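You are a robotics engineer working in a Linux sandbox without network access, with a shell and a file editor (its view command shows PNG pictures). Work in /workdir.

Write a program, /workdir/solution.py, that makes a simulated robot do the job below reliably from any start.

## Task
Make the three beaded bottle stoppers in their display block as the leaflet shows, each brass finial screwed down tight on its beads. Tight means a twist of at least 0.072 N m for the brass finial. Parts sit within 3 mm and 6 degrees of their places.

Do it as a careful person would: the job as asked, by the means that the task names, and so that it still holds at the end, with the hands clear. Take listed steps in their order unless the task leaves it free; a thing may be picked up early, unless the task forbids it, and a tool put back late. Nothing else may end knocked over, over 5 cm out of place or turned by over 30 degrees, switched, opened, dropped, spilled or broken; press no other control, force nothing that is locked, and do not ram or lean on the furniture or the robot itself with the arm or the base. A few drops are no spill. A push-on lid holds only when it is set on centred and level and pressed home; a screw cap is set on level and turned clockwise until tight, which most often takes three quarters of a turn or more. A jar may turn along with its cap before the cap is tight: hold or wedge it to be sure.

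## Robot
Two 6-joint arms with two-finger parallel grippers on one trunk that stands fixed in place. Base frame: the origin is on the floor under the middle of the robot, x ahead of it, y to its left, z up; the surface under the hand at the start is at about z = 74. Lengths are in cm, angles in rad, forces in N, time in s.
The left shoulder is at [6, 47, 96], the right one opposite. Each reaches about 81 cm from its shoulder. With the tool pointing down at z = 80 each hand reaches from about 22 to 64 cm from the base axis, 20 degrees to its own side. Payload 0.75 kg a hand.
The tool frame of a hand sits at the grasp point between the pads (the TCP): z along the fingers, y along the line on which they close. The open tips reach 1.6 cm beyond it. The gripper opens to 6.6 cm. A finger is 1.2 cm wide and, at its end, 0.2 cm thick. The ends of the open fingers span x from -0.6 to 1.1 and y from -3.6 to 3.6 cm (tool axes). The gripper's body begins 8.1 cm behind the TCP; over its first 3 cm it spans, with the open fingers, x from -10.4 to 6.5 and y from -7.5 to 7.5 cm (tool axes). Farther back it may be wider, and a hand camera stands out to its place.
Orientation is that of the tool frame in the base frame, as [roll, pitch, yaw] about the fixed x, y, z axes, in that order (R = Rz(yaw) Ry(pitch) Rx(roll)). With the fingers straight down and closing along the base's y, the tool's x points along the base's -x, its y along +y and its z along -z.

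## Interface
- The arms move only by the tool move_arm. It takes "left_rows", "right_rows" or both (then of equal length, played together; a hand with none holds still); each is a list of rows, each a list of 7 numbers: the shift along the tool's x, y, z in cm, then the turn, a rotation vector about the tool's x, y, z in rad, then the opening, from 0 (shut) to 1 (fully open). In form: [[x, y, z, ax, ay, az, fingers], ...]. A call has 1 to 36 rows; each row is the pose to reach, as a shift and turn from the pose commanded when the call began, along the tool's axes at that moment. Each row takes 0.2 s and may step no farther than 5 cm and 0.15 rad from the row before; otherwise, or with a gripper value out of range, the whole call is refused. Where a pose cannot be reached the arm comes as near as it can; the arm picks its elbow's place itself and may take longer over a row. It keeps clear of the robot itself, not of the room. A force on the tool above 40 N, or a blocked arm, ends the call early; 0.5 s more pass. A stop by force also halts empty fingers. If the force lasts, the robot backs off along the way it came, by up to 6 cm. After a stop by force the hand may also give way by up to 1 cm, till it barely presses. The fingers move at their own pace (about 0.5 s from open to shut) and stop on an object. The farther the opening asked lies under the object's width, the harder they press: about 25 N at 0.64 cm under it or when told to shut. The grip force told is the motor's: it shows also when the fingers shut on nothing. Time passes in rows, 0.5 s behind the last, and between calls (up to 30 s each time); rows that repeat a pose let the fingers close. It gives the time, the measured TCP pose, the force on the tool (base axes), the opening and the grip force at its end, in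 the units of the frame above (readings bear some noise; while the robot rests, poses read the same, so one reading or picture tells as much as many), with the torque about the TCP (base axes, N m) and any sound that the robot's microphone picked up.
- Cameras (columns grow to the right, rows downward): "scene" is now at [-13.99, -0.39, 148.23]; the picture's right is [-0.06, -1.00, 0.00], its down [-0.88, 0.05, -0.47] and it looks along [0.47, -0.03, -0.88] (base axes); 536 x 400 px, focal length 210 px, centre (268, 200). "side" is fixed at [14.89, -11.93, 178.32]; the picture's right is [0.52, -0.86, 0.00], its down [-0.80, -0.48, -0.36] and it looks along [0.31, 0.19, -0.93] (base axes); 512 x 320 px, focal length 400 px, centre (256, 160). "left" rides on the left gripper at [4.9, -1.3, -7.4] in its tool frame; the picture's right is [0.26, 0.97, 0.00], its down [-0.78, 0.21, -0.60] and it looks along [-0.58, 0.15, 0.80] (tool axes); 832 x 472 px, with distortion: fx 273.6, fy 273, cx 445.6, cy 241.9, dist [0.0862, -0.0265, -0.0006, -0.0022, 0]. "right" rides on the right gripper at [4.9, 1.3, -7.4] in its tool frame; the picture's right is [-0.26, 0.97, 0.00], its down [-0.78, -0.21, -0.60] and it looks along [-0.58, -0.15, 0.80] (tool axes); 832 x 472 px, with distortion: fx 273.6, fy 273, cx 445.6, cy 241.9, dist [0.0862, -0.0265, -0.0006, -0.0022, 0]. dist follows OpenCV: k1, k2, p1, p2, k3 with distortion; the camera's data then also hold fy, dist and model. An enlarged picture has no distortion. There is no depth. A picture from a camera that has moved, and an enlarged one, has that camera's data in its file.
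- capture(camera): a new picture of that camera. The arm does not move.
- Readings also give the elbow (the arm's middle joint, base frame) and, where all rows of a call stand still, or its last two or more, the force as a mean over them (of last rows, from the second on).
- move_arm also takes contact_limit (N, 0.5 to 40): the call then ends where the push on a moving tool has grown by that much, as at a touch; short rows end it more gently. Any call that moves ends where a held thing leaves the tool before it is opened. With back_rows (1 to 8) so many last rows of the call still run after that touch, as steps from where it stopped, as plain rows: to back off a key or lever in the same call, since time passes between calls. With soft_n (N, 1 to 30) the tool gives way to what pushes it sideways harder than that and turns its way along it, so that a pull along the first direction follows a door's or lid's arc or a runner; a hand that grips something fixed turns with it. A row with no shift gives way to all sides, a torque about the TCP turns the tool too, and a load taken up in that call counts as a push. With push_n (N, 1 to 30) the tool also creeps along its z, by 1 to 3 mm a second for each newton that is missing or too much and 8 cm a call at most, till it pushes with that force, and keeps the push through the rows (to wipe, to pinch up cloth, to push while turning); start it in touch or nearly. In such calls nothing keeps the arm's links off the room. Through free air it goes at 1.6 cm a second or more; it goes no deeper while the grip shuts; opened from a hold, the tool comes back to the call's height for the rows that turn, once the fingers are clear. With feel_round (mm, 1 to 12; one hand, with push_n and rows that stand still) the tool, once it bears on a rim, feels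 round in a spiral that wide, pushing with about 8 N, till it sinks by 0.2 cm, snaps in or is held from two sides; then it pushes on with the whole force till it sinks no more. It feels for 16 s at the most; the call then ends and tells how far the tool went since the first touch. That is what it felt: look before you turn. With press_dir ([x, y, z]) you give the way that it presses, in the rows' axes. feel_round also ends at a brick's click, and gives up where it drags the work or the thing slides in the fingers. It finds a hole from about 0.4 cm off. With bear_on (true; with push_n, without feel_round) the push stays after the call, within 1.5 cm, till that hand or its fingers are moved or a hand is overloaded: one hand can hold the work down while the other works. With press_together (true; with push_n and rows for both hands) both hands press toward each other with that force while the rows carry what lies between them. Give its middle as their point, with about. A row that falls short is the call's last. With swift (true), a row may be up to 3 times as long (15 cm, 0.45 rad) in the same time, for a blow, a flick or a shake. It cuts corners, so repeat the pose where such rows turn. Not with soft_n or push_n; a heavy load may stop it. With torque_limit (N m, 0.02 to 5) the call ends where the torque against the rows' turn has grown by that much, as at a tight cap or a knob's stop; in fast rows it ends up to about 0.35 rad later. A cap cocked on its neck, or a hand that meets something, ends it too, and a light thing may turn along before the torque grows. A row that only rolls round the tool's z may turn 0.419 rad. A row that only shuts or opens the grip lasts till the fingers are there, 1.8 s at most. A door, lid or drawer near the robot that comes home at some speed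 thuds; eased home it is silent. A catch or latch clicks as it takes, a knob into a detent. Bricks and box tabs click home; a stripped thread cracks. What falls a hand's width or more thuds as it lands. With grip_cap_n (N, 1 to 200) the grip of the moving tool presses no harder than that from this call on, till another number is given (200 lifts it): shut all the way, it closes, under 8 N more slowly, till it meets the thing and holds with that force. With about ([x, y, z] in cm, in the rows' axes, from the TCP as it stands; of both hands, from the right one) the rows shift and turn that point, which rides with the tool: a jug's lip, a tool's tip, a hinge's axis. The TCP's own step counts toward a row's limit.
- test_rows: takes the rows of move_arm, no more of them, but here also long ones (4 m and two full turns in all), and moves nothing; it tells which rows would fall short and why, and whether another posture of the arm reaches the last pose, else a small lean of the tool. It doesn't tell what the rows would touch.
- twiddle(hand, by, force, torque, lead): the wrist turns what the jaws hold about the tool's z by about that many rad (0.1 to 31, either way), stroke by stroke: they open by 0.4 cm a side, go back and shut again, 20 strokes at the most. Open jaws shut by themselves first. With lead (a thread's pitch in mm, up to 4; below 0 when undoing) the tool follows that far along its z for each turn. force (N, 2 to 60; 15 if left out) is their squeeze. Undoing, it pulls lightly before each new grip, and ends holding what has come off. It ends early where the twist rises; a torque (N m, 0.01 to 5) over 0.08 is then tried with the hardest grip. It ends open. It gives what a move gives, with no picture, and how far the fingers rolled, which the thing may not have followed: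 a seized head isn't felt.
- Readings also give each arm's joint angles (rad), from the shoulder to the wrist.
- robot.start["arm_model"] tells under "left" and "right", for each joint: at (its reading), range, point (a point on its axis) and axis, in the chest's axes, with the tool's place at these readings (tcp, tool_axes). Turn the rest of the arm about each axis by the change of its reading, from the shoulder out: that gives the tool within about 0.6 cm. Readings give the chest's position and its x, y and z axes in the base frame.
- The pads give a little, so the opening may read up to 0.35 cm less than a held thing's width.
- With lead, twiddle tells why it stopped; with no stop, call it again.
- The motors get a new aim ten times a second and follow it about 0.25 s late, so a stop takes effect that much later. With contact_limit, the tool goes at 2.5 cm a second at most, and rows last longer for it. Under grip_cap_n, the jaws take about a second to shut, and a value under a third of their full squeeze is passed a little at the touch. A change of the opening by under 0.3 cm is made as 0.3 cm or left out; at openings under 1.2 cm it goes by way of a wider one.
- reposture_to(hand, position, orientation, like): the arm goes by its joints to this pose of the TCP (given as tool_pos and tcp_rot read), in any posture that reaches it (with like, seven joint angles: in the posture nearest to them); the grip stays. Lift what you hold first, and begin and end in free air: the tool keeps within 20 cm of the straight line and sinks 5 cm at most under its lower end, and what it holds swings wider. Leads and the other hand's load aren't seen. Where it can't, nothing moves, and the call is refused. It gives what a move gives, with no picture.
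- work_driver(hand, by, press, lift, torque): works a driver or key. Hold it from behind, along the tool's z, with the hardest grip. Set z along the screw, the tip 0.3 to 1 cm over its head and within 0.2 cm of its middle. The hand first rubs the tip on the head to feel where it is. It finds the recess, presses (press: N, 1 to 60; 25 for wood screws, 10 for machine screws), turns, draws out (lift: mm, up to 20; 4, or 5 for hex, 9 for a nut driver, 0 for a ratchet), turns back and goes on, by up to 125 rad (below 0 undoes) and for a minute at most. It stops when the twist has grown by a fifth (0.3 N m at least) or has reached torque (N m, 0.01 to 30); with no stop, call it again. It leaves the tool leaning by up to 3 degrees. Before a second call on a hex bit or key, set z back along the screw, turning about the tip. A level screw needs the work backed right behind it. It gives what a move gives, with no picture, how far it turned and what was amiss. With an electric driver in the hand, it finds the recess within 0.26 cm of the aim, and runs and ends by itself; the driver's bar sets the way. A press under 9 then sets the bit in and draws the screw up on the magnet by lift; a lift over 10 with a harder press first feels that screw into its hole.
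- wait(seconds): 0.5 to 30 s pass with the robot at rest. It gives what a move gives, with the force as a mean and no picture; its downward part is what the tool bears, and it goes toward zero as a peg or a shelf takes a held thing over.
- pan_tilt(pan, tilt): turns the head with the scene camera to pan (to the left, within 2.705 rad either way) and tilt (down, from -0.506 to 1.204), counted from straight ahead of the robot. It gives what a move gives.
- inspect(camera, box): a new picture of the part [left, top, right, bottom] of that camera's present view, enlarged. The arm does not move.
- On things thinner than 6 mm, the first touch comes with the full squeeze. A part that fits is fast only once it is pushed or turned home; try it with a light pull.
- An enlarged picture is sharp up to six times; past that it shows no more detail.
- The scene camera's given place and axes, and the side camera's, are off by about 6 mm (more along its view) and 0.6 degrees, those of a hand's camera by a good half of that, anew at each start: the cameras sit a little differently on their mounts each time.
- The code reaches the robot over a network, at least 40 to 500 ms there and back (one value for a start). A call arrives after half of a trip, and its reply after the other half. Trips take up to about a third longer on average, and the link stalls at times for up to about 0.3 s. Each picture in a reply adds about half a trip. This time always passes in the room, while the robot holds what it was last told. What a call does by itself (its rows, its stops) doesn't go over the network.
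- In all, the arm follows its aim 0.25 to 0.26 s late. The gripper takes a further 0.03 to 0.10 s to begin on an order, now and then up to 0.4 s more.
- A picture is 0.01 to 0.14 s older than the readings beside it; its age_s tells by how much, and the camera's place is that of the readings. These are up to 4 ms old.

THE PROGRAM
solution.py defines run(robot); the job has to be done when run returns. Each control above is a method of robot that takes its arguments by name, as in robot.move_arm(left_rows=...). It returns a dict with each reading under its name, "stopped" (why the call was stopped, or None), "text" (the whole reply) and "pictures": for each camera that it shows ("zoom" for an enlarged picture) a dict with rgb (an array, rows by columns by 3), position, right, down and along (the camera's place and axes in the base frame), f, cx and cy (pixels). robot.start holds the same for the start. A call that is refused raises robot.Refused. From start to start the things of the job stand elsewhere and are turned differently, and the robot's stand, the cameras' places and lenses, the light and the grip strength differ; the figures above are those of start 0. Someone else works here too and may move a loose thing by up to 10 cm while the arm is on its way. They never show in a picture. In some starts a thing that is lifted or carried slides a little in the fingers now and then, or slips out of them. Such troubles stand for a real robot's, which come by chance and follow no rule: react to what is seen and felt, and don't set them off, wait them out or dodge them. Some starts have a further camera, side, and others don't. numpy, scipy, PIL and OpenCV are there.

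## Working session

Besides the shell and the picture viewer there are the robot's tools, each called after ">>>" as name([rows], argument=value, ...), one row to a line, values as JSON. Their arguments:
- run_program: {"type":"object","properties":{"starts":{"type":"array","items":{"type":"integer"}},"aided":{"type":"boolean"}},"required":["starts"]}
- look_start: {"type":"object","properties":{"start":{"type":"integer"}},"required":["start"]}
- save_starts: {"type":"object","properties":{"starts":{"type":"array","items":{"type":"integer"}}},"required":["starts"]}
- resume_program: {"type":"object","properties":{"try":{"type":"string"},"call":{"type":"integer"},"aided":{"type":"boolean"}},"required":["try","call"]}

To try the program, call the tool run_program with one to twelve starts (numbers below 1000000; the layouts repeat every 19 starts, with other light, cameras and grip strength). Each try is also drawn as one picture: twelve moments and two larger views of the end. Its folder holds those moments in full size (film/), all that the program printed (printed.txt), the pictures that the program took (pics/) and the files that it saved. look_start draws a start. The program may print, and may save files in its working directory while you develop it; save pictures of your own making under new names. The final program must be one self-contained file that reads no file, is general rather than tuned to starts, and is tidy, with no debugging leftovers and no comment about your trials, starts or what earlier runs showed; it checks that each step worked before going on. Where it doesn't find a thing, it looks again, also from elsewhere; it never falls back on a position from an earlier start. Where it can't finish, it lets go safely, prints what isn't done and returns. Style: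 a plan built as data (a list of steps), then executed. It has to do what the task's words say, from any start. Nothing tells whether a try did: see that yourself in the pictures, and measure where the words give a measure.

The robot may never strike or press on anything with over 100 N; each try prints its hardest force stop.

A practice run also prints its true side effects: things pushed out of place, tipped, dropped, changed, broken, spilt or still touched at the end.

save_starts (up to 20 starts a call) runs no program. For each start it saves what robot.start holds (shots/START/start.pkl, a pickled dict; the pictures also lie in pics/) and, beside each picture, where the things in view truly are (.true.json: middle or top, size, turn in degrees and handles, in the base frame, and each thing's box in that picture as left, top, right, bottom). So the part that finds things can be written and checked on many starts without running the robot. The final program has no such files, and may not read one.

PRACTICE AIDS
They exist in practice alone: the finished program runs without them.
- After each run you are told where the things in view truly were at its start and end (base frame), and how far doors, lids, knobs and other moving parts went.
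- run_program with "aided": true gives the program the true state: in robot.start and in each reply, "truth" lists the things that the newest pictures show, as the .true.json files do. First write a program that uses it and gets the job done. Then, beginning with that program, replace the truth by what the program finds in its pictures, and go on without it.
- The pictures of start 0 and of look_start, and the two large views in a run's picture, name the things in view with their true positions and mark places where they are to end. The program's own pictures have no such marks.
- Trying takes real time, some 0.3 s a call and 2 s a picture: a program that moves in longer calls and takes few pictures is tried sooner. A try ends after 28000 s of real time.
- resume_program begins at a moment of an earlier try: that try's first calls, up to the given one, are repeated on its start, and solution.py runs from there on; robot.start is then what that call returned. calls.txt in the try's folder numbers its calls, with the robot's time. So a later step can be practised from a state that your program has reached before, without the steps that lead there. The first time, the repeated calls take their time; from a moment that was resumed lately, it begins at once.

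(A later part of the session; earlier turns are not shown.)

View /workdir/pics/a.png

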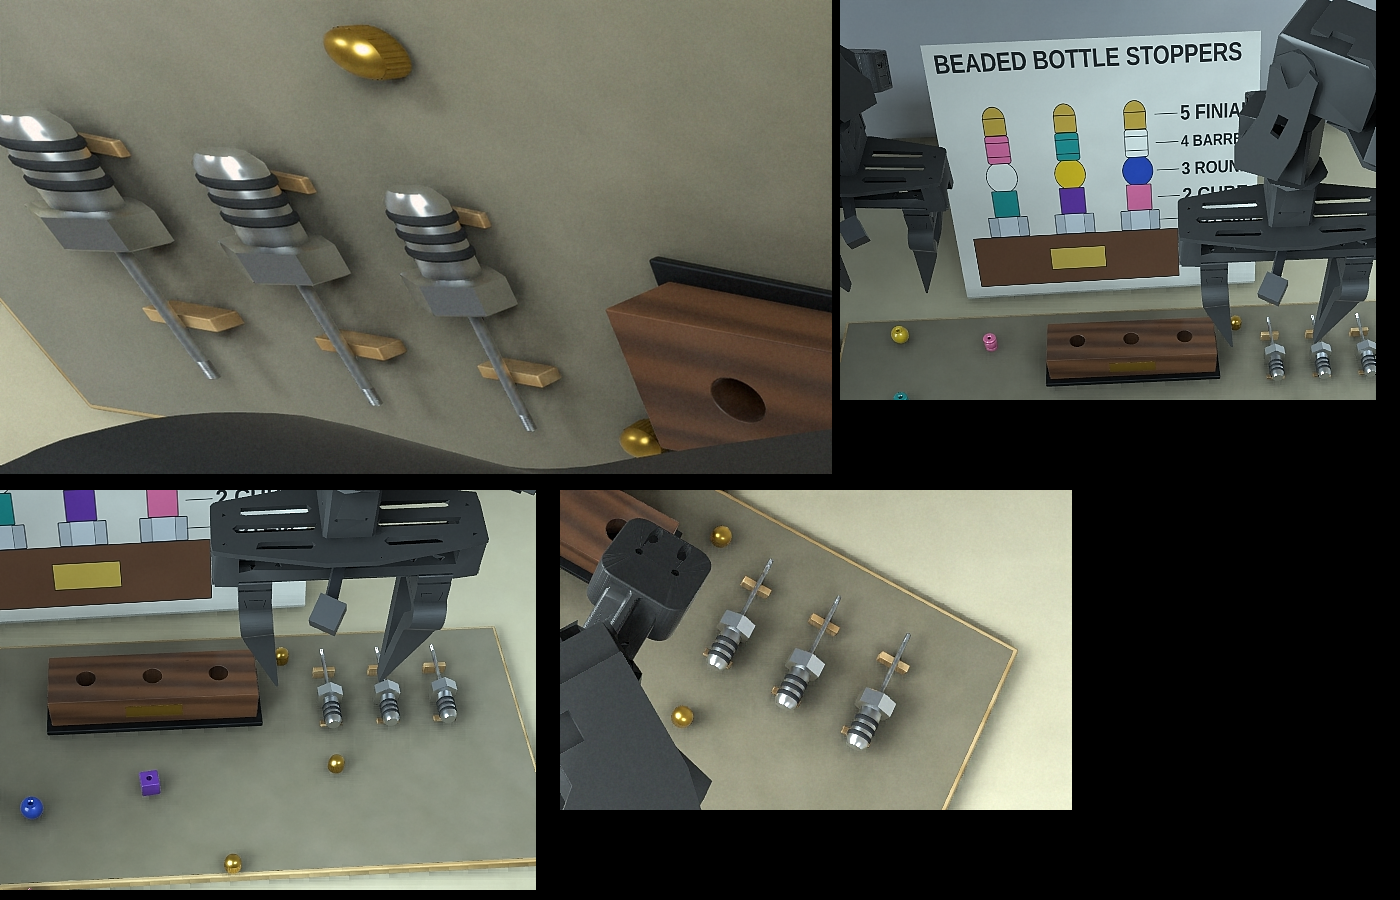

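```bash
cd /workdir; cat > tools/camerr.py <<'E'
import json,pickle,numpy as np,cv2,itertools,sys
from scipy.spatial.transform import Rotation as Rot
from scipy.optimize import least_squares
def camR(c):
    R=np.array([c['right'],c['down'],c['along']],float).T
    u,_,v=np.linalg.svd(R); return u@v
def proj(c,R,p,X):
    Y=(X-p)@R
    x,y=Y[:,0]/Y[:,2],Y[:,1]/Y[:,2]
    if 'dist' in c:
        k1,k2,p1,p2,k3=c['dist']; r2=x*x+y*y; g=1+k1*r2+k2*r2*r2
        x,y=x*g+2*p1*x*y+p2*(r2+2*x*x), y*g+p1*(r2+2*y*y)+2*p2*x*y
    return np.c_[c['f']*x+c['cx'],c.get('fy',c['f'])*y+c['cy']]
def solve(c,things):
    R0=camR(c);p0=np.array(c['position'],float)
    th=[t for t in things if ('bead' in t['name'] or 'finial' in t['name']) and 'box' in t and t['box'][0]>0 and t['box'][1]>0 and t['box'][2]<832 and t['box'][3]<472]
    if len(th)<5: return None
    X=np.array([t['centre'] for t in th]); U=np.array([[(t['box'][0]+t['box'][2])/2,(t['box'][1]+t['box'][3])/2] for t in th])
    f=lambda v:(proj(c,Rot.from_rotvec(v[:3]).as_matrix()@R0,p0+v[3:],X)-U).ravel()
    r=least_squares(f,np.zeros(6))
    return r.x,np.sqrt(np.mean(r.fun**2)),len(th)
if __name__=='__main__':
  np.set_printoptions(precision=2,suppress=True)
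  for s in range(19):
    d=pickle.load(open(f'/workdir/shots/{s}/start.pkl','rb'))
    for h in ['left','right','scene']:
        c=d['pictures'][h]
        T=json.load(open(f'/workdir/shots/{s}/pics/000_{h}.true.json'))['things']
        o=solve(c,T)
        if o:
            v,e,n=o
            ex=''
            if h!='scene':
                tcp=np.array(d[h+'_tool_pos']); dt=c['position']+v[3:]+Rot.from_rotvec(v[:3]).apply(tcp-c['position'])-tcp
                ex=dt
            print(s,h,np.degrees(v[:3]),v[3:],round(e,2),n,ex, c['f'],c['cx'],c['cy'],c['rgb'].shape)
E
python3 tools/camerr.py
```

```text
0 left [ 0.88 -1.13 -1.96] [-0.52  0.2   0.09] 0.39 10 [-0.33  0.15  0.21] 273.6 445.6 241.9 (472, 832, 3)
0 right [-1.5   0.95 -2.27] [ 1.21 -0.23 -0.11] 1.42 6 [ 1.02 -0.61 -0.14] 273.6 445.6 241.9 (472, 832, 3)
1 left [ 2.38  1.09 -2.65] [0.29 0.35 0.54] 0.2 8 [0.22 0.45 0.51] 273.6 445.6 241.9 (472, 832, 3)
2 left [-0.4  -2.55 -3.78] [-0.68 -0.38 -0.27] 0.37 9 [-0.27 -0.76 -0.05] 273.6 445.6 241.9 (472, 832, 3)
2 right [-3.65 -2.08 -1.98] [ 0.22  1.29 -0.17] 0.32 7 [0.42 0.66 0.11] 273.6 445.6 241.9 (472, 832, 3)
3 left [ 2.12 -0.63  1.54] [0.23 0.17 0.43] 0.28 8 [0.27 0.57 0.54] 273.6 445.6 241.9 (472, 832, 3)
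3 right [-2.93 -6.42 -1.99] [-3.94  2.43 -0.74] 1.49 6 [-3.21  1.9  -0.08] 273.6 445.6 241.9 (472, 832, 3)
4 left [-0.81  0.94  1.34] [ 0.01  0.9  -0.06] 0.69 10 [-0.15  0.9  -0.15] 273.6 445.6 241.9 (472, 832, 3)
4 right [ 2.13  0.57 -5.22] [0.75 0.31 0.34] 0.31 8 [0.54 0.16 0.24] 273.6 445.6 241.9 (472, 832, 3)
5 left [ 0.48 -4.06 -4.58] [-0.35 -0.28 -0.57] 0.62 11 [ 0.26 -0.63 -0.19] 273.6 445.6 241.9 (472, 832, 3)
5 right [ 2.07 -1.47 -0.54] [-1.09  0.99  0.25] 0.28 5 [-0.91  1.21  0.33] 273.6 445.6 241.9 (472, 832, 3)
5 scene [-1.17 -0.12  0.09] [-2.01  1.51  0.97] 0.14 6  273.0 268.0 200.0 (400, 536, 3)
6 left [ 2.39 -4.32  1.87] [ 0.47 -0.21 -0.92] 0.37 10 [ 0.97  0.26 -0.48] 273.6 445.6 241.9 (472, 832, 3)
7 left [-1.2   3.63 -0.29] [-0.08  0.67  0.58] 0.25 6 [-0.56  0.49  0.27] 273.6 445.6 241.9 (472, 832, 3)
7 right [-0.2  -1.9   1.75] [-0.43 -0.04 -0.12] 0.28 7 [-0.14  0.09  0.05] 273.6 445.6 241.9 (472, 832, 3)
7 scene [ 0.02 -1.52 -0.  ] [-1.68 -0.39 -0.9 ] 0.14 7  238.1 268.0 200.0 (400, 536, 3)
8 left [-1.77 -0.44  2.83] [-0.65 -0.34  0.13] 0.22 8 [-0.66 -0.34  0.12] 273.6 445.6 241.9 (472, 832, 3)
8 right [-2.66 -3.06  2.15] [ 0.35  0.48 -0.39] 0.18 6 [ 0.79  0.33 -0.06] 273.6 445.6 241.9 (472, 832, 3)
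8 scene [ 0.29 -0.24 -0.64] [-0.26  0.05 -0.38] 0.1 8  254.3 268.0 200.0 (400, 536, 3)
9 left [ 1.64  0.8  -3.39] [ 0.43  0.73 -0.23] 0.46 8 [ 0.4   0.66 -0.26] 273.6 445.6 241.9 (472, 832, 3)
9 scene [-0.45  0.05 -0.12] [0.24 0.15 0.09] 0.15 8  257.1 268.0 200.0 (400, 536, 3)
10 left [-2.54 -0.34 -4.34] [ 0.13  0.51 -0.67] 0.27 7 [ 0.25 -0.19 -0.68] 273.6 445.6 241.9 (472, 832, 3)
11 left [ 1.75  1.4  -2.3 ] [ 0.61  0.32 -0.03] 0.24 8 [ 0.48  0.36 -0.11] 273.6 445.6 241.9 (472, 832, 3)
11 right [-1.24 -0.48  0.34] [-0.15  0.74  0.11] 0.35 5 [-0.08  0.61  0.18] 273.6 445.6 241.9 (472, 832, 3)
11 scene [0.46 0.07 0.44] [ 0.56 -0.36 -0.93] 0.13 5  245.9 268.0 200.0 (400, 536, 3)
12 left [ 1.75 -2.42  0.49] [-0.2   0.14 -0.69] 0.51 8 [ 0.09  0.4  -0.44] 273.6 445.6 241.9 (472, 832, 3)
13 left [ 3.91 -1.28 -2.39] [-0.01  0.14 -0.45] 0.28 9 [ 0.21  0.44 -0.24] 273.6 445.6 241.9 (472, 832, 3)
13 right [ 0.22 -1.8  -1.87] [0.35 0.89 0.47] 0.33 7 [0.53 0.76 0.62] 273.6 445.6 241.9 (472, 832, 3)
13 scene [0.56 0.28 0.09] [ 0.99 -0.74 -0.02] 0.2 6  250.1 268.0 200.0 (400, 536, 3)
14 left [ 0.41 -0.59 -2.88] [-0.32  0.44  0.11] 0.34 10 [-0.18  0.25  0.17] 273.6 445.6 241.9 (472, 832, 3)
14 right [ 5.2   4.21 -3.07] [ 1.03 -0.43  1.24] 0.16 5 [0.41 0.02 0.8 ] 273.6 445.6 241.9 (472, 832, 3)
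14 scene [0.68 1.19 0.57] [ 1.97 -0.13  0.12] 0.07 5  226.9 268.0 200.0 (400, 536, 3)
15 left [-2.87  1.42 -0.17] [0.05 0.5  0.34] 0.43 10 [-0.13  0.11  0.16] 273.6 445.6 241.9 (472, 832, 3)
15 right [-0.43  1.38  1.13] [ 0.38 -0.32  0.43] 0.24 6 [ 0.23 -0.28  0.33] 273.6 445.6 241.9 (472, 832, 3)
15 scene [-0.72  0.72 -0.21] [1.2  0.53 1.04] 0.16 6  258.6 268.0 200.0 (400, 536, 3)
16 left [-0.82  1.63 -3.2 ] [ 0.01  1.3  -0.86] 0.28 9 [-0.13  0.93 -1.01] 273.6 445.6 241.9 (472, 832, 3)
16 right [ 0.76 -0.93 -2.93] [-0.86  0.46 -0.18] 0.21 6 [-0.82  0.31 -0.13] 273.6 445.6 241.9 (472, 832, 3)
16 scene [-0.65  0.32 -0.6 ] [ 0.53 -0.01  0.22] 0.11 7  243.9 268.0 200.0 (400, 536, 3)
17 left [ 3.2  -0.21 -0.55] [ 0.29 -0.04 -0.35] 0.26 9 [ 0.34  0.33 -0.24] 273.6 445.6 241.9 (472, 832, 3)
17 scene [-0.12  0.4  -0.  ] [1.02 0.11 1.32] 0.11 6  272.0 268.0 200.0 (400, 536, 3)
18 left [-2.17  1.72 -1.93] [-0.75  0.29  0.52] 0.26 9 [-0.94 -0.16  0.34] 273.6 445.6 241.9 (472, 832, 3)
18 right [-3.96  0.89 -2.49] [1.34 0.43 0.6 ] 0.34 6 [ 1.16 -0.28  0.64] 273.6 445.6 241.9 (472, 832, 3)
```

```bash
mkdir -p /workdir/dev; cd /workdir/dev; cat > base.py <<'E'
import numpy as np, pickle, cv2, time, os
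from scipy.spatial.transform import Rotation as Rot
np.set_printoptions(precision=2,suppress=True,linewidth=200)
HANDS=('left','right')
def rv(v): return Rot.from_rotvec(v).as_matrix()
def logr(R): return Rot.from_matrix(R).as_rotvec()
DOWN=np.diag([-1.,1.,-1.])
def orient(az,tilt,roll=0.):
    """az: heading of the tool's -x; tilt>0 points the fingers toward that heading"""
    return rv([0,0,az])@rv([0,-tilt,0])@DOWN@rv([0,0,roll])
class Bot:
    def __init__(s,robot):
        s.r=robot; s.read=dict(robot.start); s.log=[]
        s.cmd={h:s.pose(h) for h in HANDS}
        s.grip={h:s.read[h+'_opening']/6.6 for h in HANDS}
        s.truth=robot.start.get('truth')
    def pose(s,h):
        return np.array(s.read[h+'_tool_pos'],float),Rot.from_euler('xyz',s.read[h+'_tcp_rot']).as_matrix()
    def call(s,name,**k):
        o=getattr(s.r,name)(**k)
        s.read.update({a:b for a,b in o.items() if a!='pictures'})
        s.truth=o.get('truth',s.truth)
        return o
    def rows(s,h,poses,grips):
        p0,R0=s.cmd[h]
        return [[*map(float,R0.T@(p-p0)),*map(float,logr(R0.T@R)),float(min(1,max(0,g)))] for (p,R),g in zip(poses,grips)]
    def go(s,goals,step=3.0,turn=0.12,hold=1,**k):
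        """goals: {hand:(p,R,grip)} commanded poses"""
        n=1
        for h,(p,R,g) in goals.items():
            p0,R0=s.cmd[h]
            n=max(n,int(np.ceil(np.linalg.norm(p-p0)/step)),int(np.ceil(np.linalg.norm(logr(R0.T@R))/turn)))
        P={}
        for h,(p,R,g) in goals.items():
            p0,R0=s.cmd[h]; w=logr(R0.T@R)
            P[h]=[(p0+(np.array(p)-p0)*t,R0@rv(w*t)) for t in list(np.arange(1,n+1)/n)+[1.]*hold]
            if g is not None: s.grip[h]=g
        N=n+hold
        for i in range(0,N,20):
            a={h+'_rows':s.rows(h,P[h][i:i+20],[s.grip[h]]*20) for h in P}
            o=s.call('move_arm',**a,**k)
            for h in P: s.cmd[h]=P[h][i:i+20][-1]
            if o['stopped']:
                print('STOP',o['stopped'])
                for h in P: s.cmd[h]=s.pose(h)
                break
        return o
    def snap(s,cam,box=None,tag=None):
        o=s.call('capture',camera=cam) if box is None else s.call('inspect',camera=cam,box=[int(b) for b in box])
        pic=o['pictures'][cam if box is None else 'zoom']
        s.log.append(dict(tag=tag,cam=cam,pic=pic,read={a:b for a,b in s.read.items() if a!='truth'},truth=o.get('truth'),cmd=dict(s.cmd)))
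        return pic
    def save(s):
        pickle.dump(s.log,open('log.pkl','wb'))
SH={'left':np.array([6,47,96.]),'right':np.array([6,-47,96.])}
def heading(h,p):
    d=np.array(p)-SH[h]; return np.arctan2(d[1],d[0])
E
cat > e1.py <<'E'
def run(robot):
    b=Bot(robot)
    print(os.getcwd())
    rng=np.random.default_rng(0)
    try:
        b.go({'right':(np.array([25,-40,105.]),orient(0,0),1)})
        for i in range(26):
            p=np.array([rng.uniform(22,42),rng.uniform(-2,30),rng.uniform(90,100)])
            az=rng.uniform(-0.8,0.4); tl=rng.uniform(-0.2,0.6)
            o=b.go({'left':(p,orient(az,tl),1)})
            q,R=b.pose('left')
            print(i,p,q-p,np.degrees(logr(R@b.cmd['left'][1].T)),b.read['left_joint angles'],b.read['left_force'])
            b.snap('left')
        print(b.log[-1]['truth'])
        p,R=b.cmd['left']
        for ax in range(3):
            for d in [.05,.05,.05,.05,.1,.1,.2,-.1,-.1,-.1,-.1,-.1,-.1,-.2,-.2]:
                p=p+np.eye(3)[ax]*d
                b.go({'left':(p,R,1)})
                q,_=b.pose('left')
                print(ax,d,q,q-p,b.read['left_force'])
    finally:
        b.save()
E
cat base.py e1.py > ../solution.py
```

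```text
(no output)
```

>>> run_program(starts=[3], aided=true)

```text
start 3: the program ran to its end; ended at 109 s after 98 calls; force stops 0; side effects: none; picture: runs/004_start3/film.png
truly, at the start (base frame, cm): stopper stem middle [52.1, -18.0, 76.5], turned -90.0 degrees; teal cube bead middle [29.6, 3.2, 76.1], turned 7.0 degrees; white round bead middle [40.8, 12.2, 76.1], turned 173.0 degrees; pink barrel bead middle [59.9, 5.6, 76.1], turned -135.0 degrees; stopper stem middle [52.1, -24.2, 76.5], turned -90.0 degrees; purple cube bead middle [56.7, 26.2, 76.1], turned -86.0 degrees; yellow round bead middle [53.7, 38.1, 76.1], turned -136.0 degrees; teal barrel bead middle [38.9, 3.1, 76.1], turned 164.0 degrees; stopper stem middle [52.1, -30.4, 76.5], turned -90.0 degrees; pink cube bead middle [48.7, 40.1, 76.1], turned 111.0 degrees; blue round bead middle [43.5, 6.4, 76.1], turned -137.0 degrees; white barrel bead middle [38.3, -1.0, 76.1], turned -29.0 degrees; brass finial middle [49.4, -34.6, 76.1], turned -102.0 degrees; brass finial middle [38.3, 7.6, 76.1], turned -130.0 degrees; brass finial middle [41.9, -33.2, 76.1], turned 64.0 degrees; beige project board middle [45.5, 1.0, 75.1], turned -90.0 degrees
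truly, at the end (base frame, cm): stopper stem middle [52.1, -18.0, 76.5], turned -90.0 degrees; teal cube bead middle [29.6, 3.2, 76.1], turned 7.0 degrees; white round bead middle [40.8, 12.2, 76.1], turned 173.0 degrees; pink barrel bead middle [59.9, 5.6, 76.1], turned -135.0 degrees; stopper stem middle [52.1, -24.2, 76.5], turned -90.0 degrees; purple cube bead middle [56.7, 26.2, 76.1], turned -86.0 degrees; yellow round bead middle [53.7, 38.1, 76.1], turned -136.0 degrees; teal barrel bead middle [38.9, 3.1, 76.1], turned 164.0 degrees; stopper stem middle [52.1, -30.4, 76.5], turned -90.0 degrees; pink cube bead middle [48.7, 40.1, 76.1], turned 111.0 degrees; blue round bead middle [43.5, 6.4, 76.1], turned -137.0 degrees; white barrel bead middle [38.3, -1.0, 76.1], turned -29.0 degrees; brass finial middle [49.4, -34.6, 76.1], turned -102.0 degrees; brass finial middle [38.3, 7.6, 76.1], turned -130.0 degrees; brass finial middle [41.9, -33.2, 76.1], turned 64.0 degrees; beige project board middle [45.5, 1.0, 75.1], turned -90.0 degrees
.2 [27.22 26.5  92.23] [-0.21  0.08 -0.03] [-1.1, 1.6, 0.3]
0 -0.1 [27.23 26.49 92.24] [-0.1   0.07 -0.02] [-0.8, 0.0, 0.1]
0 -0.1 [27.23 26.48 92.24] [-0.    0.06 -0.02] [-0.4, 0.5, -0.7]
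0 -0.1 [27.21 26.45 92.25] [ 0.08  0.03 -0.01] [0.3, -0.2, 0.2]
0 -0.1 [27.11 26.35 92.24] [ 0.08 -0.07 -0.02] [1.3, -1.4, 0.5]
0 -0.1 [27.1  26.36 92.23] [ 0.17 -0.06 -0.03] [0.7, -1.5, -0.5]
0 -0.1 [27.01 26.35 92.18] [ 0.18 -0.07 -0.08] [2.7, -2.0, -0.1]
0 -0.2 [26.79 26.35 92.19] [ 0.16 -0.07 -0.07] [1.7, -1.9, -0.1]
0 -0.2 [26.61 26.32 92.27] [ 0.18 -0.1   0.01] [2.4, -1.6, -0.3]
1 0.05 [26.59 26.33 92.26] [ 0.16 -0.14  0.  ] [2.4, -1.4, 0.0]
1 0.05 [26.51 26.39 92.25] [ 0.08 -0.13 -0.01] [0.9, -1.7, 0.0]
1 0.05 [26.5  26.4  92.24] [ 0.07 -0.17 -0.02] [2.1, -2.2, 0.1]
1 0.05 [26.46 26.44 92.22] [ 0.03 -0.18 -0.04] [3.2, -2.1, 0.5]
1 0.1 [26.43 26.48 92.17] [-0.   -0.24 -0.09] [2.0, -2.2, -0.2]
1 0.1 [26.45 26.67 92.15] [ 0.02 -0.15 -0.11] [1.8, -2.7, 0.0]
1 0.2 [26.5  26.86 92.2 ] [ 0.07 -0.16 -0.06] [1.7, -2.9, 1.6]
1 -0.1 [26.49 26.87 92.19] [ 0.06 -0.05 -0.07] [1.7, -1.1, -0.1]
1 -0.1 [26.49 26.88 92.19] [ 0.06  0.06 -0.07] [0.3, -0.2, -0.9]
1 -0.1 [26.47 26.85 92.19] [ 0.04  0.13 -0.07] [0.1, 0.6, 0.4]
1 -0.1 [26.39 26.79 92.18] [-0.04  0.17 -0.08] [0.9, 1.1, -0.2]
1 -0.1 [26.36 26.69 92.19] [-0.07  0.17 -0.07] [-0.5, 0.5, -0.1]
1 -0.1 [26.36 26.66 92.2 ] [-0.07  0.24 -0.06] [-1.6, 0.6, -0.6]
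1 -0.2 [26.35 26.46 92.23] [-0.08  0.24 -0.03] [-2.6, 1.8, -0.3]
1 -0.2 [26.28 26.23 92.25] [-0.15  0.21 -0.01] [-2.1, 1.8, -0.7]
2 0.05 [26.3  26.21 92.27] [-0.13  0.19 -0.04] [-1.8, 0.9, -1.3]
2 0.05 [26.27 26.24 92.28] [-0.16  0.22 -0.08] [-1.5, 0.7, -1.6]
2 0.05 [26.29 26.22 92.3 ] [-0.14  0.2  -0.11] [-1.8, 1.6, -0.6]
2 0.05 [26.27 26.21 92.32] [-0.16  0.19 -0.14] [-0.6, 1.2, -0.5]
2 0.1 [26.28 26.18 92.43] [-0.15  0.16 -0.13] [-1.9, 0.5, -1.1]
2 0.1 [26.25 26.21 92.45] [-0.18  0.19 -0.21] [-1.2, 0.7, -2.1]
2 0.2 [26.3  26.17 92.6 ] [-0.13  0.15 -0.26] [-0.3, 0.8, -1.8]
2 -0.1 [26.31 26.16 92.62] [-0.12  0.14 -0.14] [0.4, 0.6, -0.8]
2 -0.1 [26.34 26.12 92.63] [-0.09  0.1  -0.03] [0.2, 0.1, 0.2]
2 -0.1 [26.42 26.08 92.65] [-0.01  0.06  0.09] [0.3, 1.3, -0.8]
2 -0.1 [26.47 26.03 92.65] [0.04 0.01 0.19] [-0.2, -0.4, 0.5]
2 -0.1 [26.49 25.96 92.63] [ 0.06 -0.06  0.27] [0.2, 0.3, 0.7]
2 -0.1 [26.53 25.91 92.6 ] [ 0.1  -0.11  0.34] [0.0, 0.4, 1.8]
2 -0.2 [26.6  25.85 92.51] [ 0.17 -0.17  0.45] [0.9, -1.0, 0.8]
2 -0.2 [26.59 25.86 92.26] [ 0.16 -0.16  0.4 ] [-0.4, -0.4, 0.9]
```

```bash
cd /workdir; ls runs/004_start3; head -45 runs/004_start3/printed.txt | cut -c1-400
```

```text
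calls.txt
film
film.png
log.pkl
pics
printed.txt
solution.py
/workdir/runs/004_start3
0 [34.74  6.63 90.41] [ 0.2  -0.03  0.6 ] [-0.46 -0.06  0.64] [0.984, 0.298, 0.0, 1.758, -0.15, 0.644, 0.316] [0.5, -0.4, 1.9]
1 [40.26 17.41 97.29] [-0.14 -0.13 -0.69] [ 0.18  0.67 -0.12] [0.866, 0.113, 0.0, 1.845, -0.476, 0.822, 0.979] [2.5, -2.5, -1.1]
2 [38.32 -1.91 98.57] [-0.03  0.21 -0.06] [0.32 0.06 0.08] [1.019, 0.574, 0.0, 1.026, -0.105, 1.178, 0.281] [-2.1, 4.6, -1.4]
3 [25.51 25.62 95.41] [ 0.12 -0.22 -0.05] [-0.04 -0.29 -0.29] [0.874, -0.234, 0.0, 2.196, -0.07, 1.052, 0.459] [1.8, -2.0, -0.8]
4 [22.57  1.98 96.71] [-0.05  0.27 -0.05] [ 0.31 -0.05 -0.09] [1.335, 0.377, 0.0, 1.393, -0.293, 1.311, 1.377] [-0.7, 3.2, -1.1]
5 [29.67 29.91 99.81] [ 0.02 -0.15  0.12] [-0.09  0.02  0.08] [0.784, -0.342, 0.0, 2.161, -0.255, 1.112, 0.895] [1.1, -2.3, 0.6]
6 [35.77 10.45 91.35] [0.   0.32 0.02] [0.31 0.04 0.23] [0.963, 0.377, 0.0, 1.562, -0.215, 1.101, 1.119] [-3.0, 3.0, 0.1]
7 [28.2  13.55 98.89] [ 0.23 -0.03 -0.43] [ 0.21  0.02 -0.05] [1.023, 0.159, 0.0, 1.625, -0.087, 1.342, 1.36] [3.1, -3.2, 0.3]
8 [33.43  8.3  95.94] [-0.26  0.24  0.11] [0.31 0.07 0.14] [0.983, 0.353, 0.0, 1.426, -0.068, 1.274, 0.607] [-2.4, 3.4, -0.4]
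9 [39.81  5.27 96.23] [ 0.09 -0.16  0.27] [-0.17 -0.07 -0.01] [0.929, 0.356, 0.0, 1.475, -0.134, 0.857, 0.295] [1.2, -1.0, 1.1]
10 [37.74  5.66 98.76] [-0.15  0.13  0.04] [-0.11  0.01 -0.17] [0.922, 0.541, 0.0, 1.026, -0.012, 1.506, 0.188] [-2.4, 4.4, -1.7]
11 [25.01 12.41 97.96] [ 0.26 -0.09 -0.41] [ 0.52 -0.06  0.02] [1.028, 0.251, 0.0, 1.531, 0.072, 1.506, 0.496] [2.1, -4.2, -0.8]
12 [30.09  4.35 90.91] [-0.07  0.31  0.09] [0.51 0.17 0.08] [1.068, 0.501, 0.0, 1.356, -0.033, 1.272, 0.976] [-1.4, 3.9, 0.2]
13 [35.44  4.38 99.42] [-0.03  0.07  0.01] [ 0.27 -0.2  -0.02] [0.944, 0.705, 0.0, 0.723, 0.061, 1.812, 0.593] [-4.5, 5.7, -1.0]
14 [34.58 27.67 94.4 ] [-0.03 -0.31 -0.23] [ 0.04  0.5  -0.18] [0.698, -0.023, 0.0, 2.016, -0.19, 1.061, 1.126] [2.2, -1.4, 0.0]
15 [30.5  17.85 99.95] [-0.1   0.25 -0.04] [-0.14 -0.23 -0.16] [0.956, 0.045, 0.0, 1.73, -0.169, 1.319, 1.33] [-2.9, 2.1, -1.1]
16 [37.15 13.92 95.29] [-0.29  0.26  0.07] [0.31 0.09 0.14] [0.866, 0.305, 0.0, 1.524, -0.119, 1.25, 1.044] [-2.1, 3.4, 0.4]
17 [36.69 20.76 99.32] [ 0.05 -0.15 -0.28] [0.19 0.3  0.13] [0.721, -0.051, 0.0, 1.913, -0.028, 0.904, 0.073] [3.0, -2.7, 0.4]
18 [40.55 28.97 90.15] [ 0.11 -0.36  0.49] [-0.98 -0.54 -0.25] [0.716, 0.059, 0.0, 2.169, -0.775, 0.682, 1.511] [1.1, -0.9, 2.1]
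19 [41.14  2.76 99.73] [-0.1   0.13  0.  ] [ 0.15 -0.03 -0.07] [1.052, 0.684, 0.0, 0.815, -0.445, 1.527, 1.311] [-4.0, 5.7, -2.0]
20 [31.6   5.44 98.02] [ 0.07 -0.22 -0.88] [ 0.98  0.24 -0.14] [1.026, 0.492, 0.0, 1.162, -0.017, 1.501, 1.333] [4.4, -4.2, 0.8]
21 [32.78 12.17 99.31] [ 0.1  -0.03 -0.43] [0.83 0.06 0.1 ] [0.951, 0.068, 0.0, 1.775, -0.101, 0.935, 0.244] [2.4, -4.2, 0.6]
22 [34.29 -1.09 97.19] [-0.09  0.18 -0.07] [ 0.38 -0.11 -0.01] [1.084, 0.454, 0.0, 1.279, -0.143, 1.03, 0.351] [-1.9, 3.2, -1.4]
23 [32.26 27.73 90.66] [ 0.11 -0.26 -0.27] [-0.35  0.12 -0.18] [0.572, 0.099, 0.0, 2.0, 0.119, 1.148, 0.723] [2.7, -2.0, -0.9]
24 [28.89 11.77 99.66] [-0.14  0.09 -0.01] [ 0.2  -0.02  0.1 ] [1.0, 0.213, 0.0, 1.506, -0.007, 1.421, 0.876] [-2.0, 2.8, -0.6]
25 [26.83 26.42 92.26] [ 0.04 -0.18 -0.1 ] [ 0.12  0.1  -0.12] [0.785, -0.112, 0.0, 2.182, -0.005, 1.044, 0.134] [4.0, -1.8, -0.1]
[{'name': 'stopper stem', 'centre': [52.1, -18.0, 76.5], 'size': [3.0, 2.6, 10.7], 'yaw': -90.0, 'tilt': 90, 'foot_top_z': [75.2, 77.8]}, {'name': 'teal cube bead', 'centre': [29.6, 3.2, 76.1], 'size': [1.9, 1.9, 1.8], 'yaw': 7.0, 'tilt': 0, 'foot_top_z': [75.2, 77.0]}, {'name': 'white round bead', 'centre': [40.8, 12.2, 76.1], 'size': [2.3, 2.3, 1.8], 'yaw': 173.0, 'tilt': 0, 'foot_top_z': [75.2,
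0 0.05 [26.91 26.31 92.16] [ 0.03 -0.11 -0.1 ] [0.7, -1.8, -0.4]
0 0.05 [26.91 26.31 92.15] [-0.02 -0.11 -0.11] [1.4, -2.0, -1.1]
0 0.05 [26.91 26.32 92.16] [-0.07 -0.1  -0.1 ] [1.0, -1.5, -0.6]
0 0.05 [26.99 26.37 92.16] [-0.04 -0.05 -0.1 ] [-0.2, 0.2, -0.1]
0 0.1 [27.03 26.4  92.17] [-0.1  -0.02 -0.09] [0.7, 0.7, -0.3]
0 0.1 [27.04 26.43 92.17] [-0.19  0.01 -0.09] [-0.5, -0.5, -0.2]
0 0.2 [27.22 26.5  92.23] [-0.21  0.08 -0.03] [-1.1, 1.6, 0.3]
0 -0.1 [27.23 26.49 92.24] [-0.1   0.07 -0.02] [-0.8, 0.0, 0.1]
0 -0.1 [27.23 26.48 92.24] [-0.    0.06 -0.02] [-0.4, 0.5, -0.7]
0 -0.1 [27.21 26.45 92.25] [ 0.08  0.03 -0.01] [0.3, -0.2, 0.2]
0 -0.1 [27.11 26.35 92.24] [ 0.08 -0.07 -0.02] [1.3, -1.4, 0.5]
0 -0.1 [27.1  26.36 92.23] [ 0.17 -0.06 -0.03] [0.7, -1.5, -0.5]
0 -0.1 [27.01 26.35 92.18] [ 0.18 -0.07 -0.08] [2.7, -2.0, -0.1]
0 -0.2 [26.79 26.35 92.19] [ 0.16 -0.07 -0.07] [1.7, -1.9, -0.1]
0 -0.2 [26.61 26.32 92.27] [ 0.18 -0.1   0.01] [2.4, -1.6, -0.3]
1 0.05 [26.59 26.33 92.26] [ 0.16 -0.14  0.  ] [2.4, -1.4, 0.0]
1 0.05 [26.51 26.39 92.25] [ 0.08 -0.13 -0.01] [0.9, -1.7, 0.0]
```

```bash
cd /workdir; python3 - <<'E'
import pickle,sys,numpy as np
sys.path.insert(0,'tools')
from camerr import *
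L=pickle.load(open('runs/004_start3/log.pkl','rb'))
print(L[0]['truth'][1])
from PIL import Image
W=Image.new('RGB',(832*2,472*2))
for i in range(4): W.paste(Image.fromarray(L[i*3]['pic']['rgb']),((i%2)*832,(i//2)*472))
W.save('pics/a.png')
E
```

```text
{'name': 'teal cube bead', 'centre': [29.6, 3.2, 76.1], 'size': [1.9, 1.9, 1.8], 'yaw': 7.0, 'tilt': 0, 'foot_top_z': [75.2, 77.0]}
```

View /workdir/pics/a.png

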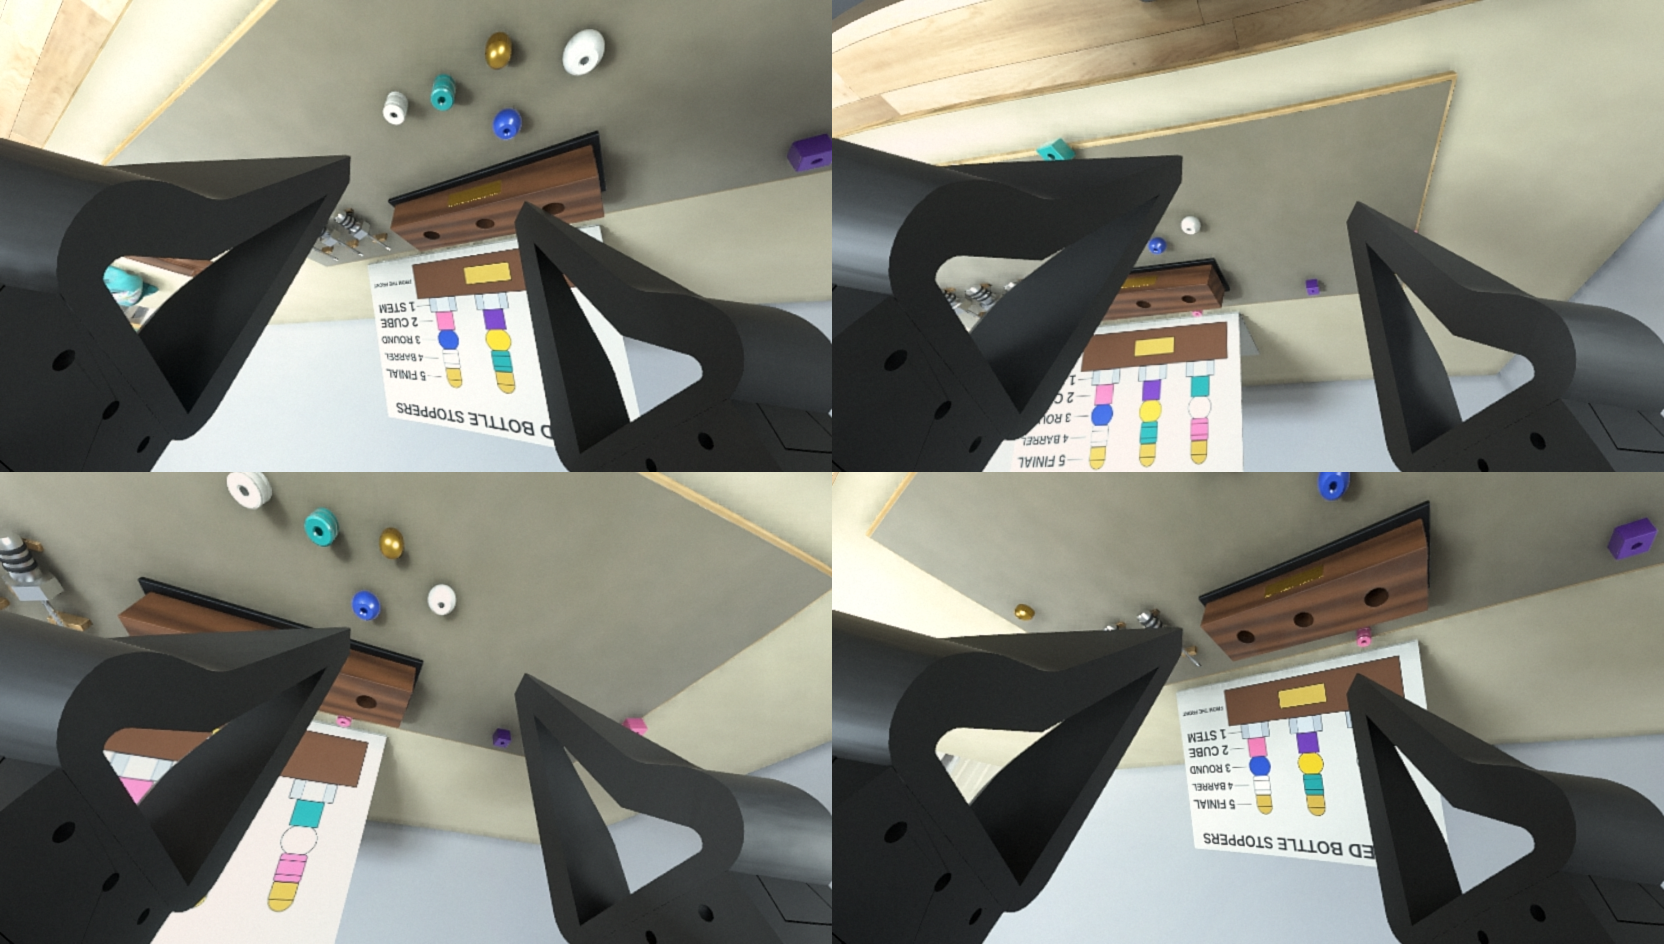

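```bash
cd /workdir; cat > tools/ba1.py <<'E'
import pickle,sys,numpy as np,cv2
sys.path.insert(0,'/workdir/tools')
from camerr import *
from scipy.sparse import lil_matrix
np.set_printoptions(precision=2,suppress=True,linewidth=200)
L=pickle.load(open(sys.argv[1],'rb'))
L=[l for l in L if l['cam']=='left']
G=np.array([cv2.cvtColor(l['pic']['rgb'],cv2.COLOR_RGB2GRAY) for l in L])
finger=(np.percentile(G,85,axis=0)<110)&(G.std(0)<30)
finger=cv2.dilate(finger.astype(np.uint8),np.ones((13,13)))
cv2.imwrite('/workdir/pics/mask.png',finger*255)
def rays(c,U):
    K=np.array([[c['f'],0,c['cx']],[0,c['fy'],c['cy']],[0,0,1]])
    x=cv2.undistortPointsIter(np.array(U,float).reshape(-1,1,2),K,np.array(c['dist']),None,None,(3,30,1e-9)).reshape(-1,2)
    return np.c_[x,np.ones(len(x))]
sift=cv2.SIFT_create(2500,contrastThreshold=0.015)
F=[]
for l,g in zip(L,G):
    k,d=sift.detectAndCompute(g,(1-finger)*255)
    F.append((np.array([p.pt for p in k])+0.25,d))
par={}
def find(a):
    while par.setdefault(a,a)!=a: a=par[a]
    return a
bf=cv2.BFMatcher()
for i in range(len(L)):
  for j in range(i):
    m=[a for a,b in bf.knnMatch(F[i][1],F[j][1],k=2) if a.distance<.7*b.distance]
    if len(m)<15: continue
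    a=rays(L[i]['pic'],F[i][0][[x.queryIdx for x in m]]); b=rays(L[j]['pic'],F[j][0][[x.trainIdx for x in m]])
    E,inl=cv2.findEssentialMat(a[:,:2],b[:,:2],np.eye(3),cv2.RANSAC,.999,0.7/273)
    if inl is None or inl.sum()<12: continue
    for x,ok in zip(m,inl.ravel()):
        if ok: par[find((i,x.queryIdx))]=find((j,x.trainIdx))
T={}
for a in list(par): T.setdefault(find(a),[]).append(a)
T=[t for t in T.values() if len(t)>=4 and len(set(i for i,_ in t))==len(t)]
print(len(T),'tracks')
# bead anchors
hue={'teal':88,'purple':133,'yellow':26,'pink':165,'blue':113}
anch=[]
for i,l in enumerate(L):
    c=l['pic']; hsv=cv2.cvtColor(c['rgb'],cv2.COLOR_RGB2HSV).astype(int)
    for t in l['truth']:
        col=t['name'].split()[0]
        if col not in hue: continue
        X=np.array([t['centre']]); R=camR(c); z=((X-c['position'])@R)[0,2]
        if z<3: continue
        u=proj(c,R,c['position'],X)[0]
        m=((abs((hsv[...,0]-hue[col]+90)%180-90)<9)&(hsv[...,1]>95)&(hsv[...,2]>40)).astype(np.uint8)
        cs,_=cv2.findContours(m,cv2.RETR_EXTERNAL,cv2.CHAIN_APPROX_NONE)
        best=None
        for k in cs:
            h=cv2.convexHull(k); M=cv2.moments(h); A0=np.pi*(273/z)**2
            if not .5*A0<M['m00']<3*A0: continue
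            q=np.array([M['m10'],M['m01']])/M['m00']+.5
            if finger[k[:,0,1],k[:,0,0]].any() or k.min()<2 or k[:,0,0].max()>829: continue
            if np.linalg.norm(q-u)<30 and (best is None or np.linalg.norm(q-u)<np.linalg.norm(best-u)): best=q
        if best is not None: anch.append((i,X[0],best))
print(len(anch),'anchors')
R0=[camR(l['pic']) for l in L]; P0=np.array([l['pic']['position'] for l in L])
X0=[];obs=[]
for t in T:
    A=np.zeros((3,3));bb=np.zeros(3)
    for i,k in t:
        d=R0[i]@rays(L[i]['pic'],[F[i][0][k]])[0]; d/=np.linalg.norm(d); M=np.eye(3)-np.outer(d,d); A+=M; bb+=M@P0[i]
    X=np.linalg.solve(A,bb)
    if min(((X-P0[i])@R0[i])[2] for i,k in t)<10 or np.linalg.norm(X-[50,0,75])>120: continue
    for i,k in t: obs.append((i,len(X0),F[i][0][k]))
    X0.append(X)
X0=np.array(X0); n=len(L)
oi=np.array([o[0] for o in obs]); oj=np.array([o[1] for o in obs]); ou=np.array([o[2] for o in obs])
ai=np.array([a[0] for a in anch]); aX=np.array([a[1] for a in anch]); au=np.array([a[2] for a in anch])
R0=np.array(R0); c=L[0]['pic']
def res(v):
    C=v[:6*n].reshape(n,6); X=v[6*n:].reshape(-1,3)
    R=Rot.from_rotvec(C[:,:3]/50).as_matrix()@R0; P=P0+C[:,3:]
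    Y=np.einsum('ni,nij->nj',X[oj]-P[oi],R[oi]); Z=np.einsum('ni,nij->nj',aX-P[ai],R[ai])
    return np.r_[(proj(c,np.eye(3),0,Y)-ou).ravel(),(proj(c,np.eye(3),0,Z)-au).ravel(),0.1*C.ravel()]
S=lil_matrix((2*len(obs)+2*len(anch)+6*n,6*n+X0.size),dtype=int)
for k,(i,j,_) in enumerate(obs): S[2*k:2*k+2,6*i:6*i+6]=1; S[2*k:2*k+2,6*n+3*j:6*n+3*j+3]=1
for k,i in enumerate(ai): S[2*len(obs)+2*k:2*len(obs)+2*k+2,6*i:6*i+6]=1
for k in range(6*n): S[2*len(obs)+2*len(anch)+k,k]=1
from scipy.optimize._numdiff import approx_derivative,group_columns
from scipy.sparse.linalg import spsolve
import scipy.sparse as sp
v=np.r_[np.zeros(6*n),X0.ravel()]; gr=group_columns(S)
for sc in [20,10,5,3,2,1,1,.7,.5,.5,.5,.5,.5]:
    r=res(v); J=approx_derivative(res,v,method='2-point',abs_step=1e-5,sparsity=(S,gr))
    w=1/(1+(r/sc)**2); H=J.T@sp.diags(w)@J+1e-3*sp.eye(len(v))
    v=v-spsolve(H.tocsc(),J.T@(w*r))
r=res(v); print('median',np.median(abs(r[:2*len(obs)])),np.median(abs(r[2*len(obs):-6*n])))
C=v[:6*n].reshape(n,6); out=[]
for i,l in enumerate(L):
    E=Rot.from_rotvec(C[i,:3]/50).as_matrix(); tcp=np.array(l['read']['left_tool_pos']); Rt=Rot.from_euler('xyz',l['read']['left_tcp_rot']).as_matrix()
    dt=P0[i]+C[i,3:]+E@(tcp-P0[i])-tcp
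    print(i,(oi==i).sum(),(ai==i).sum(),np.degrees(C[i,:3]/50),dt,'tool',np.degrees(Rt.T@C[i,:3]/50),Rt.T@dt)
    out.append(dict(R=E@R0[i],p=P0[i]+C[i,3:],R0=R0[i],p0=P0[i],read=l['read'],cmd=l['cmd'],n=(oi==i).sum()))
pickle.dump((out,v[6*n:].reshape(-1,3)),open(sys.argv[2],'wb'))
E
time python3 tools/ba1.py runs/004_start3/log.pkl pics/ba3.pkl
```

```text
330 tracks
84 anchors
median 0.12911115504479653 0.17438705402168608
0 142 2 [ 1.09 -0.28  0.18] [0.15 0.67 0.14] tool [-0.96  0.55  0.27] [ 0.25  0.59 -0.28]
1 43 4 [ 0.98 -0.89  0.62] [0.02 0.57 0.35] tool [-1.26 -0.73  0.03] [-0.12  0.57 -0.33]
2 130 1 [ 1.3  -0.7   1.04] [0.15 0.68 0.14] tool [-1.71  0.38 -0.44] [ 0.29  0.6  -0.26]
3 68 1 [ 1.51 -0.65  0.34] [0.49 0.9  0.26] tool [-1.67  0.06 -0.1 ] [-0.09  1.02 -0.25]
4 58 3 [ 1.05 -1.65  1.13] [0.06 0.52 0.75] tool [-1.37 -1.62 -0.77] [-0.26  0.53 -0.7 ]
5 17 4 [ 1.22 -0.68  0.6 ] [0.24 0.96 0.34] tool [-1.33 -0.71 -0.19] [-0.36  0.95 -0.24]
6 44 3 [ 1.62 -1.21  0.74] [0.11 0.55 0.41] tool [-1.66 -1.31 -0.4 ] [-0.23  0.55 -0.37]
7 22 4 [ 1.93 -1.56  0.97] [0.14 0.54 0.22] tool [-1.42 -2.09 -0.85] [-0.32  0.47 -0.19]
8 126 6 [ 1.59 -0.91  0.81] [0.21 0.72 0.44] tool [-1.89 -0.23 -0.6 ] [ 0.03  0.75 -0.44]
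9 154 2 [ 1.19 -0.3   0.57] [0.1  0.65 0.17] tool [-1.24  0.53 -0.01] [ 0.23  0.57 -0.31]
10 123 4 [ 1.65 -0.67  1.11] [0.31 0.74 0.39] tool [-1.74  0.61 -0.99] [ 0.24  0.76 -0.41]
11 54 3 [ 1.94 -1.39  0.7 ] [0.43 0.74 0.32] tool [-2.23 -0.23 -1.08] [ 0.05  0.86 -0.3 ]
12 31 3 [ 1.7  -1.02  0.71] [0.1  0.66 0.61] tool [-1.82 -0.84 -0.66] [-0.06  0.68 -0.6 ]
13 67 5 [ 2.03 -1.27  1.37] [0.17 0.64 0.31] tool [-2.18 -0.46 -1.63] [ 0.1   0.66 -0.3 ]
14 4 3 [ 2.71 -0.66  1.24] [-0.07 -0.18  0.62] tool [-2.53 -1.53 -0.78] [ 0.   -0.14 -0.63]
15 25 4 [ 1.91 -1.5   1.1 ] [0.04 0.47 0.34] tool [-1.48 -2.05 -0.85] [-0.25  0.43 -0.3 ]
16 28 2 [ 1.97 -1.08  0.88] [0.04 0.53 0.47] tool [-1.89 -1.35 -0.65] [-0.17  0.52 -0.45]
17 137 6 [ 1.28 -0.01  0.35] [0.19 0.77 0.11] tool [-1.07  0.78  0.04] [ 0.26  0.72 -0.22]
18 2 3 [2.74 0.92 3.03] [ 0.92 -0.81  0.85] tool [-4.08  0.2  -0.92] [-1.05 -1.02 -0.3 ]
19 44 4 [ 1.15 -1.67  1.6 ] [-0.2   0.4   0.53] tool [-1.31 -1.91 -1.14] [-0.15  0.44 -0.51]
20 31 4 [ 2.14 -1.53  1.08] [0.04 0.51 0.31] tool [-1.6  -2.09 -1.09] [-0.2   0.48 -0.3 ]
21 154 3 [ 1.27 -0.38  0.53] [0.27 0.81 0.21] tool [-1.29  0.59 -0.05] [ 0.26  0.78 -0.31]
22 117 2 [ 1.2  -0.83  0.81] [0.2  0.68 0.15] tool [-1.64  0.27 -0.18] [ 0.25  0.63 -0.26]
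23 8 3 [ 1.7  -0.08 -0.11] [0.15 0.92 0.34] tool [-1.65 -0.43 -0.13] [-0.28  0.86 -0.39]
24 65 3 [ 1.81 -1.34  0.86] [0.2  0.75 0.29] tool [-1.97 -1.1  -0.85] [-0.11  0.77 -0.29]
25 44 2 [ 1.53 -0.22  0.1 ] [0.49 0.97 0.37] tool [-1.35  0.75 -0.06] [ 0.19  1.07 -0.37]
real	0m39.714s
user	0m42.806s
sys	0m0.538s
```

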